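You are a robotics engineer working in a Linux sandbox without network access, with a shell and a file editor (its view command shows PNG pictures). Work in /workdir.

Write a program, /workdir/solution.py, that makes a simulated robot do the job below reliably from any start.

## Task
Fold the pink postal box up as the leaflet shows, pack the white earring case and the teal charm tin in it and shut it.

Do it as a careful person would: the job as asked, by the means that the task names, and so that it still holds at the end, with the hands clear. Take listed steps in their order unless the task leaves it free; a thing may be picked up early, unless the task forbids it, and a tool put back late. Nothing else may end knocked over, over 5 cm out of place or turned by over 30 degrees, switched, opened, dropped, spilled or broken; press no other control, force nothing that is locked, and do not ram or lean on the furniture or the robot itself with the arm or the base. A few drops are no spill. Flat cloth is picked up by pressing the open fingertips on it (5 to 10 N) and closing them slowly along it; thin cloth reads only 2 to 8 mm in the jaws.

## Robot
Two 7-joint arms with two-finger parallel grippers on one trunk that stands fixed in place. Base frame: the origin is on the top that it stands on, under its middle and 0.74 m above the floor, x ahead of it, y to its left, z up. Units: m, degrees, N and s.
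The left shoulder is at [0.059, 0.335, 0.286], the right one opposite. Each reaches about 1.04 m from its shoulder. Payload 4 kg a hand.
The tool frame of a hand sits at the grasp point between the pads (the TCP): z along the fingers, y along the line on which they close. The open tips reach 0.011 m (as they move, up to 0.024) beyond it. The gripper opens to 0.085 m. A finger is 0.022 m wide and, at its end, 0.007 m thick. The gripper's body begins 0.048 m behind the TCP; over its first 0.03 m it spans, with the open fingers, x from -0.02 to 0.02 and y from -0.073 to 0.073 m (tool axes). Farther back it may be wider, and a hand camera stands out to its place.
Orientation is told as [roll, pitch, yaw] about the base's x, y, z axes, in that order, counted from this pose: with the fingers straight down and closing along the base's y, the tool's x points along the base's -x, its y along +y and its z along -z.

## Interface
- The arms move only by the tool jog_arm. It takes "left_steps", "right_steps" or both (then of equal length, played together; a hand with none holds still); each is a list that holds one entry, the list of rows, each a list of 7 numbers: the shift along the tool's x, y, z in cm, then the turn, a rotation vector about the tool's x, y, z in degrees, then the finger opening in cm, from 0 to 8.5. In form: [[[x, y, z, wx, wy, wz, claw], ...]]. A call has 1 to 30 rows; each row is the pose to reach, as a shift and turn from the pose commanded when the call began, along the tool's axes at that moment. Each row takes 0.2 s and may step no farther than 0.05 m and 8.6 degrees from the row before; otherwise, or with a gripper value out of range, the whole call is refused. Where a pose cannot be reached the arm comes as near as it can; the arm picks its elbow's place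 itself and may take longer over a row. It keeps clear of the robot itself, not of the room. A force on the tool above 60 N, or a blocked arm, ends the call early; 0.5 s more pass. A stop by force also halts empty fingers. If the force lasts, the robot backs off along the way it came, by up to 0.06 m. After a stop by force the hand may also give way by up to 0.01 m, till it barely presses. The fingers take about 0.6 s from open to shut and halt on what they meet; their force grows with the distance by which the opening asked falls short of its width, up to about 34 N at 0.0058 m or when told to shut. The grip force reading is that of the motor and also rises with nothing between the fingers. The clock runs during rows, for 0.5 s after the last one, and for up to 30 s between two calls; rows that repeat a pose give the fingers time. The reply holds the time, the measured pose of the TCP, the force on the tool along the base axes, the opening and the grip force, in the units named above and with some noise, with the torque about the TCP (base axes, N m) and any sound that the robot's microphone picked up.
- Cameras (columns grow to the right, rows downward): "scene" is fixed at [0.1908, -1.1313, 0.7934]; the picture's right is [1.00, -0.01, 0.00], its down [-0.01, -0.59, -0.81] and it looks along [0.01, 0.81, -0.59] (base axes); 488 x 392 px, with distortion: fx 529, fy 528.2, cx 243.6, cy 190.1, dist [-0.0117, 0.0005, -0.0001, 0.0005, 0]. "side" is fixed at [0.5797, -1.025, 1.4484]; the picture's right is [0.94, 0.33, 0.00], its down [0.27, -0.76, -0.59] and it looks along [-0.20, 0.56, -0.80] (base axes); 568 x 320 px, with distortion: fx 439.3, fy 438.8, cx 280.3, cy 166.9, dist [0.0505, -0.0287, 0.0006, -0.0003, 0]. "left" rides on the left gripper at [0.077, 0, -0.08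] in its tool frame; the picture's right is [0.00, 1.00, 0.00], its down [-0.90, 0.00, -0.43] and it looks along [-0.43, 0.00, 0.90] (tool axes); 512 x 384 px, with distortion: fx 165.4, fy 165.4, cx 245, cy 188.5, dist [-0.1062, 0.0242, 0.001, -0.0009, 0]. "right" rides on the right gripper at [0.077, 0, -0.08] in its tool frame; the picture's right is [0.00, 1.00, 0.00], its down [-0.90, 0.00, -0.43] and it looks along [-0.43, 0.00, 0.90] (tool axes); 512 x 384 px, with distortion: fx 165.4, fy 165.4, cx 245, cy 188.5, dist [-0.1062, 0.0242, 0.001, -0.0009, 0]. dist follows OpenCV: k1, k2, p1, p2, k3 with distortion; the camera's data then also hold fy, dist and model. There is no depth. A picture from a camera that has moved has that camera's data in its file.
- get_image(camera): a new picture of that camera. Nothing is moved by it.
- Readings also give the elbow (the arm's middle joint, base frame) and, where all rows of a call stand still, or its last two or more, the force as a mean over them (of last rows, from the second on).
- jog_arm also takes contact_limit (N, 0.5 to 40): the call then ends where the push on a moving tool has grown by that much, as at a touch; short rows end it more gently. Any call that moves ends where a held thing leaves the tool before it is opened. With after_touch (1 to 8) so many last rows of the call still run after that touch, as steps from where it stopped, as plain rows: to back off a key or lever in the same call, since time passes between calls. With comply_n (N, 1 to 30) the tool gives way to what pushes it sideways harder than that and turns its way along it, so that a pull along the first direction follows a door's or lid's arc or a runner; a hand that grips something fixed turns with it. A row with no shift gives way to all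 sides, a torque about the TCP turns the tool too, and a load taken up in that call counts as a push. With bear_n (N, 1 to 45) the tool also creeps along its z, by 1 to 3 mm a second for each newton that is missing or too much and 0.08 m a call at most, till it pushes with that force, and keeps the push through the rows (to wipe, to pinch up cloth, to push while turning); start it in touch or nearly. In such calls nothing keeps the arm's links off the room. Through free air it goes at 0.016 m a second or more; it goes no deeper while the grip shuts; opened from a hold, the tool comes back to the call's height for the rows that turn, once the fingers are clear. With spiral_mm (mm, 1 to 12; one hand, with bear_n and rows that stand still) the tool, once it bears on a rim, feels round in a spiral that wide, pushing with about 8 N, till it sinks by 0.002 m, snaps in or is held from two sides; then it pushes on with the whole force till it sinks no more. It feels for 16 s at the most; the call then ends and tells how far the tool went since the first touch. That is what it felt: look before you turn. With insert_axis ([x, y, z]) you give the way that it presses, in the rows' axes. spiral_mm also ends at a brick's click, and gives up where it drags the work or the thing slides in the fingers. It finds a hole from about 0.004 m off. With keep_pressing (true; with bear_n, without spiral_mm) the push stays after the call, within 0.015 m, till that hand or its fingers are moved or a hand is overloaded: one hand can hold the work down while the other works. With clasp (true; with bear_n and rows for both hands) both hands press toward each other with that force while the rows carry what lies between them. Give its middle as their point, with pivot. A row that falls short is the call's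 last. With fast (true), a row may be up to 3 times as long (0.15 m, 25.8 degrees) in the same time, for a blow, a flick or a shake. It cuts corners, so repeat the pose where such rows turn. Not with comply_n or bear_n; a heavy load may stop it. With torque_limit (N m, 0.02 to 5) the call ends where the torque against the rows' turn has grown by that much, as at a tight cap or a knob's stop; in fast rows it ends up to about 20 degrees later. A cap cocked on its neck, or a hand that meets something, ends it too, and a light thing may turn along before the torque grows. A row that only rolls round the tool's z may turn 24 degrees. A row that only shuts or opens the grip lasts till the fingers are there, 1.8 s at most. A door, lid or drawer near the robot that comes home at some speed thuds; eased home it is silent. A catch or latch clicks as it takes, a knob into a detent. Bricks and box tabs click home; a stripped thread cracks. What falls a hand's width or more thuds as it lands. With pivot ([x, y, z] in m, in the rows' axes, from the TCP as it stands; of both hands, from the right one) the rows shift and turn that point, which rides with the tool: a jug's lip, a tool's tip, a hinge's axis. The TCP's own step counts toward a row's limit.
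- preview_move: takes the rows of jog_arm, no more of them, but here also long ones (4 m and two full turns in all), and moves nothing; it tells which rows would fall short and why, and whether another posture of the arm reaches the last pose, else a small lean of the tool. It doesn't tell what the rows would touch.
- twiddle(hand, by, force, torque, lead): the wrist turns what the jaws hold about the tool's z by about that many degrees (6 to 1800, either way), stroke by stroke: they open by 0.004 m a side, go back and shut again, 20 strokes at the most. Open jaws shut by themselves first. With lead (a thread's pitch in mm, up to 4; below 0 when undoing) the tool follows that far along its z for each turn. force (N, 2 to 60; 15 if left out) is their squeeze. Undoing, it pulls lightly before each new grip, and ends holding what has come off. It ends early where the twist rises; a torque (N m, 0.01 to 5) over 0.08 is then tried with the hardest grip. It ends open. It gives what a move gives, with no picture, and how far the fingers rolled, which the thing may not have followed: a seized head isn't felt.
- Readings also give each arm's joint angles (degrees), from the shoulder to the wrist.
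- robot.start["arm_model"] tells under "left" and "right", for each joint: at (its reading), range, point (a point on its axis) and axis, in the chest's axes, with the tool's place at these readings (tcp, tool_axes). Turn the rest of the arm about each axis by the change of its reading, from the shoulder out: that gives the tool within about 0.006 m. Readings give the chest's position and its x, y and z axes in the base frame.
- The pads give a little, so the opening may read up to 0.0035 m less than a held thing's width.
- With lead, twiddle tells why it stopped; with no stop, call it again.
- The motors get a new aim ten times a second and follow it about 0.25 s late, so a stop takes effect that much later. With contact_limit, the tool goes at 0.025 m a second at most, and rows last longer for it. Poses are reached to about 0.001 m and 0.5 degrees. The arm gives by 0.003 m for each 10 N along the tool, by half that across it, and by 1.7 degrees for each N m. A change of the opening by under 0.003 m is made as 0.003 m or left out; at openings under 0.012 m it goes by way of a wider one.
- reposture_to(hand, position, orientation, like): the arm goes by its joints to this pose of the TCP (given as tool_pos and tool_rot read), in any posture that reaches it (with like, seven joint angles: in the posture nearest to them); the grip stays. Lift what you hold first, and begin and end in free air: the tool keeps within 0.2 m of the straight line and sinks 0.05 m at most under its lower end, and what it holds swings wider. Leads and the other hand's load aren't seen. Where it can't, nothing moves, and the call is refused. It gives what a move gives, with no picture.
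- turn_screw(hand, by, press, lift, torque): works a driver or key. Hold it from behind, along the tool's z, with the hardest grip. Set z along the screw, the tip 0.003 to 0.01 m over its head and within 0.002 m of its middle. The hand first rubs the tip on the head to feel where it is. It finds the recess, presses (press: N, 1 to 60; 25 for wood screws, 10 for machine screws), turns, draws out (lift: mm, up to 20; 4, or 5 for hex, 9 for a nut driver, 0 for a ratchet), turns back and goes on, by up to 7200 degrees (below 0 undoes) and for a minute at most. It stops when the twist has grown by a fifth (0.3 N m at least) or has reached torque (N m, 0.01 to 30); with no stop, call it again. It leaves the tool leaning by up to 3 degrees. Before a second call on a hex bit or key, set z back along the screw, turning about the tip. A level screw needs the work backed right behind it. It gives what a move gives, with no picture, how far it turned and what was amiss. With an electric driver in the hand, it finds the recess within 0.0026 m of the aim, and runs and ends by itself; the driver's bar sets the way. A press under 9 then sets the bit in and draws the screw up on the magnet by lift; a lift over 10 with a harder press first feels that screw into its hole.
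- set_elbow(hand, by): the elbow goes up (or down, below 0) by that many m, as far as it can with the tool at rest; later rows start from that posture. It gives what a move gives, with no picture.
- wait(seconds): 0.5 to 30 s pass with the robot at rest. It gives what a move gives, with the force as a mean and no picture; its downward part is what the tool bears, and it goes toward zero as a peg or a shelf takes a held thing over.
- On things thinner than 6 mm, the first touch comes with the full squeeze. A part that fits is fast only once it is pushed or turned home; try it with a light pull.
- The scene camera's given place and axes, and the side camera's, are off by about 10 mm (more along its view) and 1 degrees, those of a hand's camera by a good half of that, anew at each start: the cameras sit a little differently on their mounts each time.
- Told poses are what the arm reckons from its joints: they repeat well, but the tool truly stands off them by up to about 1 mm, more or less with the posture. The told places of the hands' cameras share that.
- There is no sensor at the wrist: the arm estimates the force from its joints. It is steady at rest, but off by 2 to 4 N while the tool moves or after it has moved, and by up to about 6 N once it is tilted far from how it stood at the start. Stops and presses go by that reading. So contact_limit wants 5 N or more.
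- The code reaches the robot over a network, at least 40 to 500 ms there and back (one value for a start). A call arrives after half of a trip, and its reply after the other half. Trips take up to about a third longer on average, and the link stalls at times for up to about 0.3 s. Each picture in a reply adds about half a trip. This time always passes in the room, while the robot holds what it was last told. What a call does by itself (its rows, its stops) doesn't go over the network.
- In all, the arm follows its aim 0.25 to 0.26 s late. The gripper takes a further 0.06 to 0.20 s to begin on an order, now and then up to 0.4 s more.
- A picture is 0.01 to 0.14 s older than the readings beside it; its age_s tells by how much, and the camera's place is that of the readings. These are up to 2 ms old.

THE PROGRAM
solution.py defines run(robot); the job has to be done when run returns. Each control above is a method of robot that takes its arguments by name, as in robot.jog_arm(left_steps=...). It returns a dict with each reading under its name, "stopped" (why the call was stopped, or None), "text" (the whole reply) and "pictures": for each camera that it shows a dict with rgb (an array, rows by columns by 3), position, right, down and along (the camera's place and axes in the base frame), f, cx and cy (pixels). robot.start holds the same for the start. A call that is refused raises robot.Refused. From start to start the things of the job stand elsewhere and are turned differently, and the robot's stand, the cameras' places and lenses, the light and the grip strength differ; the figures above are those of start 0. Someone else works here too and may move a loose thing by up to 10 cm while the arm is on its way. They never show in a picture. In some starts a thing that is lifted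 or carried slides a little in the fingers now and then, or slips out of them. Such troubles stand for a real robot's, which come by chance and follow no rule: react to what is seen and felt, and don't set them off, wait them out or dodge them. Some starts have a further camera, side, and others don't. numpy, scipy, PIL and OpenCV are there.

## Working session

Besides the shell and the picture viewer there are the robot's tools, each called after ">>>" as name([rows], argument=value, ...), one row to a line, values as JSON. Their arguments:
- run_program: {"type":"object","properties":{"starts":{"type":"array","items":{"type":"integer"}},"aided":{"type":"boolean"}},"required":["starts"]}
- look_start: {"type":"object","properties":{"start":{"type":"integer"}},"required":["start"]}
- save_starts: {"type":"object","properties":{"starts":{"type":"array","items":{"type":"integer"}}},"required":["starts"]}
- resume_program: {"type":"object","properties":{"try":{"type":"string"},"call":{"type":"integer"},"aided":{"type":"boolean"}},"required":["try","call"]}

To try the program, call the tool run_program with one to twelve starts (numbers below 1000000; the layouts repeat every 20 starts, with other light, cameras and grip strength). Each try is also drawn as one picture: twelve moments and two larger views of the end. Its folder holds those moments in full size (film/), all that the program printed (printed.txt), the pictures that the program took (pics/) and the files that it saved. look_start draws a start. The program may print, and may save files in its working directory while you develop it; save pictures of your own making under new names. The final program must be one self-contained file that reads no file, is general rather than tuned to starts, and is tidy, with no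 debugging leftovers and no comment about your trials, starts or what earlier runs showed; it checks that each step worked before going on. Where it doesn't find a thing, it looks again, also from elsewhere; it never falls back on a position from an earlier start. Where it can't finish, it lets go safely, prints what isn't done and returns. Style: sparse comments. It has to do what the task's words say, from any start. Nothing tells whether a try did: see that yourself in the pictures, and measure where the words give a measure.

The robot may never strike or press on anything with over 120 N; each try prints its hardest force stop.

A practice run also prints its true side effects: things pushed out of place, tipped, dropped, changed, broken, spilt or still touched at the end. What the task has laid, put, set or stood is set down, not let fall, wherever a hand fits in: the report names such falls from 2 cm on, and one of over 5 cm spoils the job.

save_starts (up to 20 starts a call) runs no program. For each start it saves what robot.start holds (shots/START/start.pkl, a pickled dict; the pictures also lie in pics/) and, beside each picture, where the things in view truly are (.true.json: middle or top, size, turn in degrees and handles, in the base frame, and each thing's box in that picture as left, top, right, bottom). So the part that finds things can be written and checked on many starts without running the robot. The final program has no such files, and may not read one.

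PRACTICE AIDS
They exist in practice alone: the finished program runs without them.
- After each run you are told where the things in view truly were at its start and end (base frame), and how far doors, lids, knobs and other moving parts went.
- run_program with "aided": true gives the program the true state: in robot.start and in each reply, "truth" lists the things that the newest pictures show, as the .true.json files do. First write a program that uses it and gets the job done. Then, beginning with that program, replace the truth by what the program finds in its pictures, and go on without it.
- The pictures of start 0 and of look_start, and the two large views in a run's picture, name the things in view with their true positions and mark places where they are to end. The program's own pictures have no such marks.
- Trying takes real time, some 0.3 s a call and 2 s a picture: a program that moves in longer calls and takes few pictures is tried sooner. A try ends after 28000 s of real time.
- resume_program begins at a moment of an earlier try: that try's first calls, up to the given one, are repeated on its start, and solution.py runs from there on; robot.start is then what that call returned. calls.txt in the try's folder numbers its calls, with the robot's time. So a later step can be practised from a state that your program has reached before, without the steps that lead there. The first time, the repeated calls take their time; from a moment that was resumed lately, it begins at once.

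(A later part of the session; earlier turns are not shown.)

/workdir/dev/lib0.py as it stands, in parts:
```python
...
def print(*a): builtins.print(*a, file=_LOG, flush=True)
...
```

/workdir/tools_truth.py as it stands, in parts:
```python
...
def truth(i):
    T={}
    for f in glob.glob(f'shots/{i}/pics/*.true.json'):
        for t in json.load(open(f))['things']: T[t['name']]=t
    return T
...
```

View /workdir/v/top.png

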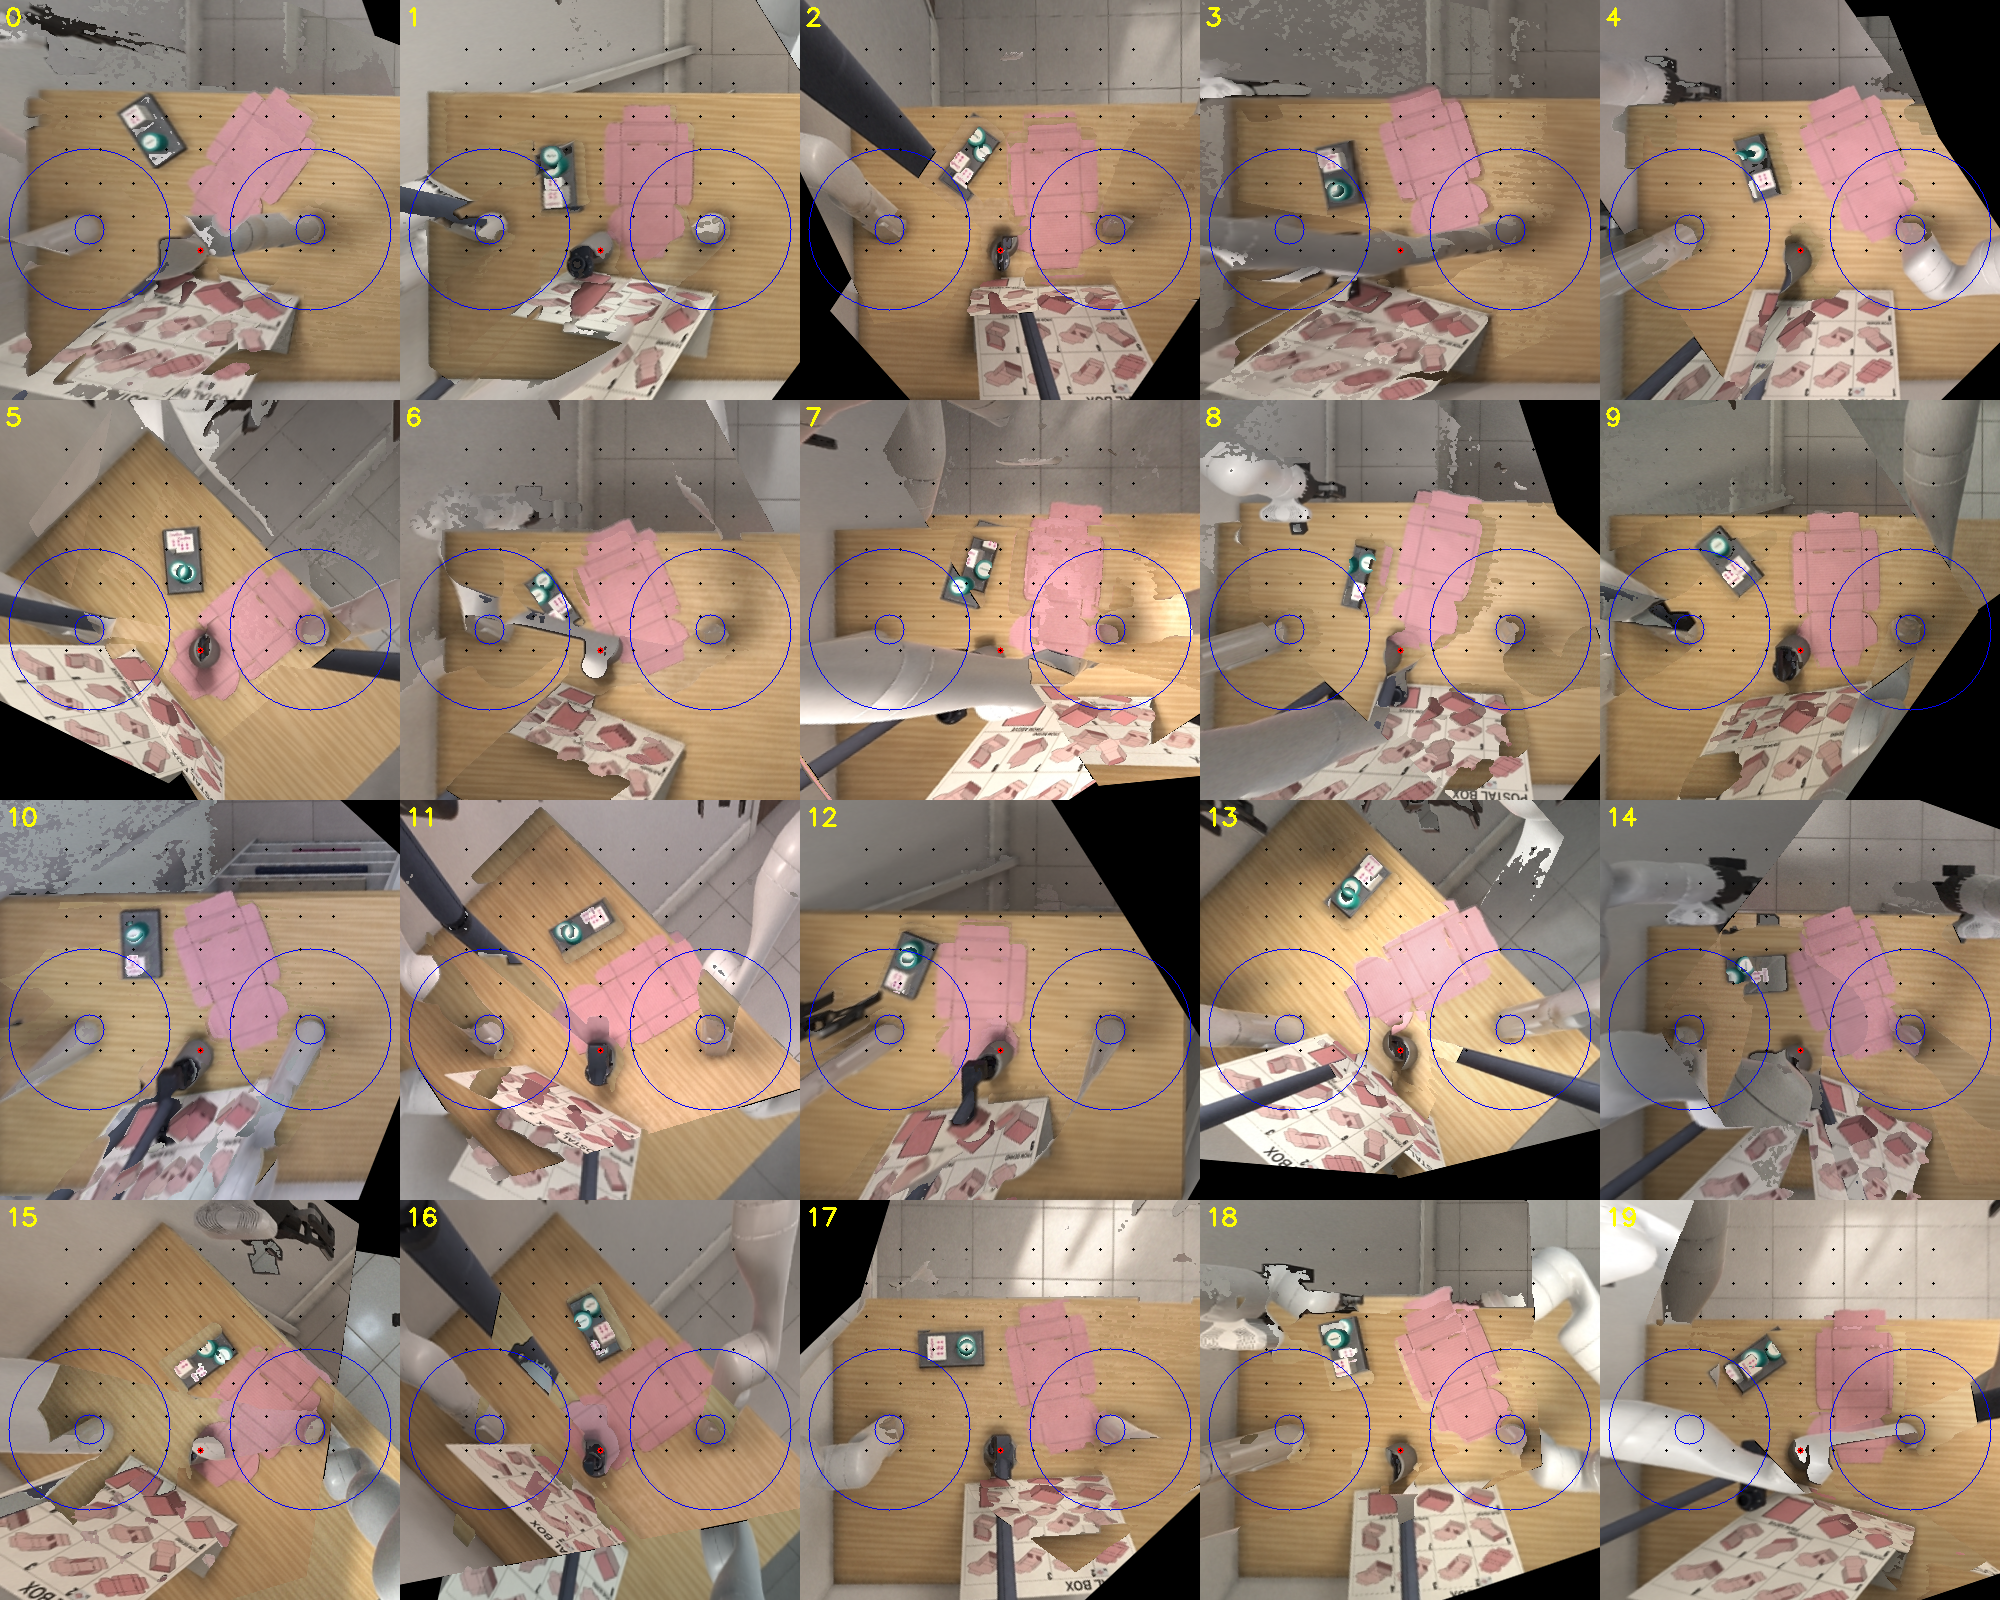

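```bash
cd /workdir
cat tools_truth.py mont.py; python3 - <<'E'
from tools_truth import truth
for i in range(20):
    T=truth(i); f=lambda n: (lambda b:"(%4d,%4d,%4d)"%(b['centre'][0]*1000,b['centre'][1]*1000,b['yaw']))(T[n]) if n in T else None
    print(i,f('pink postal box'),f('order board'),f('white earring case'),f('teal charm tin'),[n for n in T if not n.startswith(('pink','order','white e','teal'))])
E
```

```text
import json,glob,numpy as np
def truth(i):
    T={}
    for f in glob.glob(f'shots/{i}/pics/*.true.json'):
        for t in json.load(open(f))['things']: T[t['name']]=t
    return T
if __name__=='__main__':
  names=set()
  for i in range(20):
    T=truth(i); names|=set(T)
    b=T['pink postal box']
    print(i,b['centre'],b['size'],b['yaw'],'|',*[ (T[n]['centre'],T[n]['size'],T[n]['yaw']) for n in ['white earring case','teal charm tin']], T.get('pink postal box inside',{}).get('size'))
  print(names)
  for n in sorted(names):
    R=[]
    for i in range(20):
        T=truth(i)
        if n not in T: continue
        b=T['pink postal box']; c=np.array(b['centre']); c[2]=0; a=np.radians(b['yaw'])
        M=np.array([[np.cos(a),np.sin(a),0],[-np.sin(a),np.cos(a),0],[0,0,1]])
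        t=T[n]
        r=list(M@(np.array(t.get('centre',t.get('top')))-c)*1000)
        if 'pivot' in t: r+=list(M@(np.array(t['pivot'])-c)*1000)+list(M@np.array(t['axis']))
        if 'handles' in t: r+=list(M@(np.array(t['handles'][0])-c)*1000)
        R.append(r)
    L=max(len(r) for r in R); R=np.array([r for r in R if len(r)==L])
    np.set_printoptions(precision=1,suppress=True,linewidth=200)
    print(n,len(R),R.mean(0),'sd',R.std(0).max().round(1), t.get('size'),t.get('shut_open'))
import sys
from PIL import Image, ImageDraw
# usage: mont.py out cols scale files...
out,cols,sc=sys.argv[1],int(sys.argv[2]),float(sys.argv[3]); fs=sys.argv[4:]
ims=[Image.open(f).convert('RGB') for f in fs]
ims=[i.resize((int(i.width*sc),int(i.height*sc)),Image.LANCZOS) for i in ims]
w=max(i.width for i in ims);h=max(i.height for i in ims)
W=Image.new('RGB',(w*cols,h*((len(ims)+cols-1)//cols)))
for k,i in enumerate(ims):
    ImageDraw.Draw(i).text((3,3),fs[k].split('/')[-1],fill=(255,255,0)); W.paste(i,(w*(k%cols),h*(k//cols)))
W.save(out)
0 ( 287,-189,  54) ( 333, 138, -55) ( 370, 164, -55) ( 298, 114, -55) []
1 ( 252,-139,  90) ( 210, 117,  94) ( 165, 114,  94) ( 253, 120,  94) []
2 ( 203,-154,  92) ( 264,  94,  52) ( 228, 122,  52) ( 297,  68,  52) []
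3 ( 303, -97, 107) ( 229, 167, -78) ( 273, 176, -78) ( 187, 158, -78) []
4 ( 307,-156, 112) ( 261, 120, 107) ( 217, 107, 107) ( 302, 132, 107) []
5 (  84,-147,  40) ( 274,  63, -86) ( 319,  67, -86) ( 231,  60, -86) []
6 ( 202, -68, 114) ( 157, 157, 126) ( 121, 131, 126) ( 192, 182, 126) []
7 ( 256,-202,  84) ( 271,  48,-107) ( 314,  35,-107) ( 230,  61,-107) []
8 ( 303,-129,  78) ( 228, 108,  76) ( 184, 119,  76) ( 270,  98,  76) []
9 ( 238,-120,  92) ( 266, 196, 131) ( 232, 166, 131) ( 298, 224, 131) []
10 ( 294, -85, 109) ( 331, 160,  92) ( 286, 159,  92) ( 374, 161,  92) []
11 ( 216,-129,  31) ( 394,  63,-149) ( 417,  24,-149) ( 373, 100,-149) []
12 ( 213,  51,  87) ( 267, 260,  68) ( 225, 277,  68) ( 306, 243,  68) []
13 ( 258,-109,  27) ( 481, 115,-133) ( 515,  85,-133) ( 450, 144,-133) []
14 ( 243,-137, 110) ( 257, 126,-176) ( 260,  81,-176) ( 254, 169,-176) []
15 ( 133,-197,  50) ( 264, -12,  37) ( 237,  24,  37) ( 290, -46,  37) []
16 ( 161,-151,  36) ( 369,   9, 119) ( 329, -13, 119) ( 406,  30, 119) []
17 ( 266,-162, 101) ( 299, 140,   3) ( 297, 185,   3) ( 301,  97,   3) []
18 ( 295,-139, 113) ( 319, 167, 104) ( 276, 156, 104) ( 361, 177, 104) []
19 ( 253,-165,  91) ( 272, 132,  36) ( 246, 168,  36) ( 297,  97,  36) []
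```

```bash
cd /workdir && cat dev/e24.py | cut -c1-260; cat runs/024*/log.txt | cut -c1-170; cat runs/030*/log.txt | cut -c1-170; ls runs/030*/ runs/044*/pics
```

```text
def edge_way(B, hinge, out, length, camera, steps, w=32, floor=-1.5):
    """steps: panel angle, how far the pad reaches under the edge, squeeze, lean"""
    way = []
    for angle, under, squeeze, lean in steps:
        along, outer = out * cos(angle) + Z * sin(angle), out * sin(angle) - Z * cos(angle)
        pad = out * sin(lean) + Z * cos(lean) if angle < 90 - lean else along
        tip = hinge + along * (length - squeeze) + outer * 1.5 - pad * under
        tip[2] = max(tip[2], floor)
        way.append(B.hand(tip, camera, out[:2] * lean, w, out))
    return way

def run(robot):
    S = Spy(robot); A = Arms(S); S.get_image(camera="right"); B = S.place(Place(312, 0, 90)); S.show("start", 1)
    h, o = "right", "left"
    def roll(phi, lean, wall=88):
        top = np.array([-10, -66.5 - 51.1 * cos(wall), 1.5 + 51.1 * sin(wall)]); a = 0.45 * phi
        tip = top + 6.8 * np.array([0, sin(a), cos(a)]) + 32 * np.array([0, sin(phi), cos(phi)]) + np.interp(phi, (-30, 30, 90), (14, 6, 2)) * np.array([0, -cos(phi), sin(phi)])
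        w = (tip[1] + 68) / cos(lean)
        return B.hand(tip, 180, (0, -lean), w if w > 15 else 0, Y)
    A.move({h: [shifted(A.aim[h], -25 * Z)._replace(w=0), shifted(roll(-62, 42, 28), -30 * B.R[:, 1]), roll(-62, 42, 28)]}, step=15); S.show("behind")
    A.move({h: [roll(-40, 42, 48), roll(-15, 42, 68), roll(5, 42, 82), roll(25, 42)]}, step=10); S.show("25")
    for phi, lean in ((45, 42), (60, 40), (75, 37), (90, 34), (105, 30), (120, 24), (135, 17), (150, 9), (168, 0)):
        A.move({h: roll(phi, lean, 88)}, step=6); S.show("roll%d" % phi)
        if norm(A.force(h)) > 25: return
    A.move({h: [B.hand([-10, -63.1, 20], 180, w=0)] * 4}); S.show("shut"); log(round(A.opening(h), 1))
    A.move({h: [B.hand([-10, -63.1, 20], 180, w=30)] * 3}); A.rise(HANDS, 80); S.show("end", 1); S.get_image(camera="right")
#1 start t=120 312,-6,2,88  fw=39 iw=1 lbe=-14 lfe=85 ls=86 rbe=-12 rfe=88 rs=83 wt=1 F-4,0,13 F1,-0,0 [ 33.  36. -18. 132.  -6.   3.  51.] [  38.   67.   35.   48.  -43.
#2 behind t=123 312,-6,2,88  fw=34 iw=0 wt=-0 F-3,-0,13 F1,0,1
#3 25 t=126 312,-6,2,88  fw=90 iw=6 lfe=90 rfe=90 wt=7 F-4,-0,13 F2,-0,0
#4 roll45 t=127 312,-6,2,88  iw=13 lfe=92 rfe=92 wt=18 F-4,-0,13 F1,1,6
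#5 roll60 t=128 312,-6,2,88  lfe=95 rfe=94 wt=32 F-4,-0,13 F3,1,5
#6 roll75 t=129 312,-6,2,88  lfe=93 wt=43 F-4,0,13 F3,-0,9
#7 roll90 t=130 312,-6,2,88  fw=89 rfe=96 rs=84 wt=65 F-3,0,13 F-1,0,4
#8 roll105 t=131 312,-6,2,88  fw=88 ls=88 rfe=94 rs=87 wt=81 F-3,0,13 F0,2,4
#9 roll120 t=132 312,-6,2,88  iw=11 lfe=91 ls=90 rfe=90 rs=90 wt=96 F-3,0,13 F0,2,4
#10 roll135 t=134 312,-6,2,88  iw=26 wt=97 F-3,0,13 F-1,1,5
#11 roll150 t=134 312,-6,2,88  iw=49 F-2,0,13 F0,0,6
#12 roll168 t=136 312,-7,1,87  fw=89 iw=64 lfe=90 rfe=90 wt=96 F-3,-0,13 F7,-1,9
#13 shut t=137 312,-7,1,87   F-3,-0,13 F-10,-4,20
17.7
#15 end t=140 328,-8,40,88 11 bw=2 fw=86 iw=49 l=2 wt=82 F-1,0,1 F-0,-1,-0 [ 30.  24. -21. 129.  -7.  18.  50.] [  75.   39.   47.  105.  -35.   52. -104.]
#2 start t=136 312,-6,1,88  fw=88 iw=49 lbe=-14 lfe=90 ls=90 rbe=-12 rs=90 wt=97 F-5,-0,26 F-0,0,6
#3 y-37 t=138 312,-6,1,88  iw=54 F-5,-0,26 F-2,1,3
   give [ 0.3  0.5 -1.2] w 33.5 f 0.9 [ -9.8 -52.8   8.9]
#4 y-36 t=139 312,-6,1,88   F-5,0,26 F-3,2,1
   give [-0.3  1.4 -2. ] w 33.5 f 1.2 [-10.5 -51.4   2.5]
#5 w26 t=141 312,-7,1,88  iw=68 ls=89 rs=89 wt=88 F-4,-0,26 F1,-1,-0
   give [ 0.2  0.3 -2.6] w 29.5 f 2.7 [ -9.8 -53.5   2.6]
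#6 w20 t=142 312,-7,2,88  iw=77 wt=87 F-5,-0,26 F3,0,0
   give [ 0.2 -0.8 -2.4] w 23.6 f 9.6 [-10.  -56.6   2.7]
   #7 jog_arm 2.4s ['stopped in row 3 (right hand): the held thing left the tool; the commanded pose is now the measured one']
#8 w12 t=145 311,-7,2,88  fw=90 iw=107 wt=70 F-3,1,19 F2,0,-4
   give [-0.3 -2.7 -1.1] w 12.1 f 2.5 [-10.3 -60.9   3.9]
#9 w0 t=146 311,-7,2,88  iw=110 F-2,1,19 F3,1,-0
   give [-1. -2. -1.] w 9.3 f 19.1 [-11.  -62.2   3.7]
#10 w0 t=148 312,-7,2,88 1  F-2,2,19 F-2,-0,-2
   give [ 0.3 -0.7 -0.3] w 9.3 f 19.4 [ -9.7 -62.8   4.4]
#11 w0 t=149 312,-7,2,88 1 bw=1 F-1,2,19 F-3,0,-2
   give [ 0.5 -0.1  0.1] w 9.3 f 18.8 [ -9.5 -63.2   4.8]
#12 up t=150 312,-7,3,88 2  F-1,1,20 F-4,0,-8
   give [ 0.4  0.  -1.2] w 9.6 f 20.0 [ -9.6 -63.2   6.5]
#13 up t=151 313,-7,4,88 2 bw=3 F-1,1,20 F-3,1,-10
   give [-0.1 -0.3 -1.7] w 9.6 f 19.8 [-10.1 -63.7   9. ]
#14 down t=152 313,-7,2,88  bw=0 iw=108 wt=72 F-0,1,18 F-0,-1,-3
   give [ 0.2 -1.5  1.6] w 9.3 f 19.4 [ -9.7 -64.5   3.3]
#15 rel t=154 313,-7,2,88  iw=104 wt=75 F-0,1,18 F-1,-0,1
   give [-0.5 -0.7  0.3] w 40.3 f 0.1 [-10.4 -60.7   5.4]
runs/030_start12/:
calls.txt
film
film.png
log.txt
pics
printed.txt
solution.py

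runs/044_start12/pics:
157_left.json
157_left.png
158_left.json
158_left.png
173_scene.json
173_scene.png
203_scene.json
203_scene.png
230_left.json
230_left.png
240_left.json
240_left.png
```

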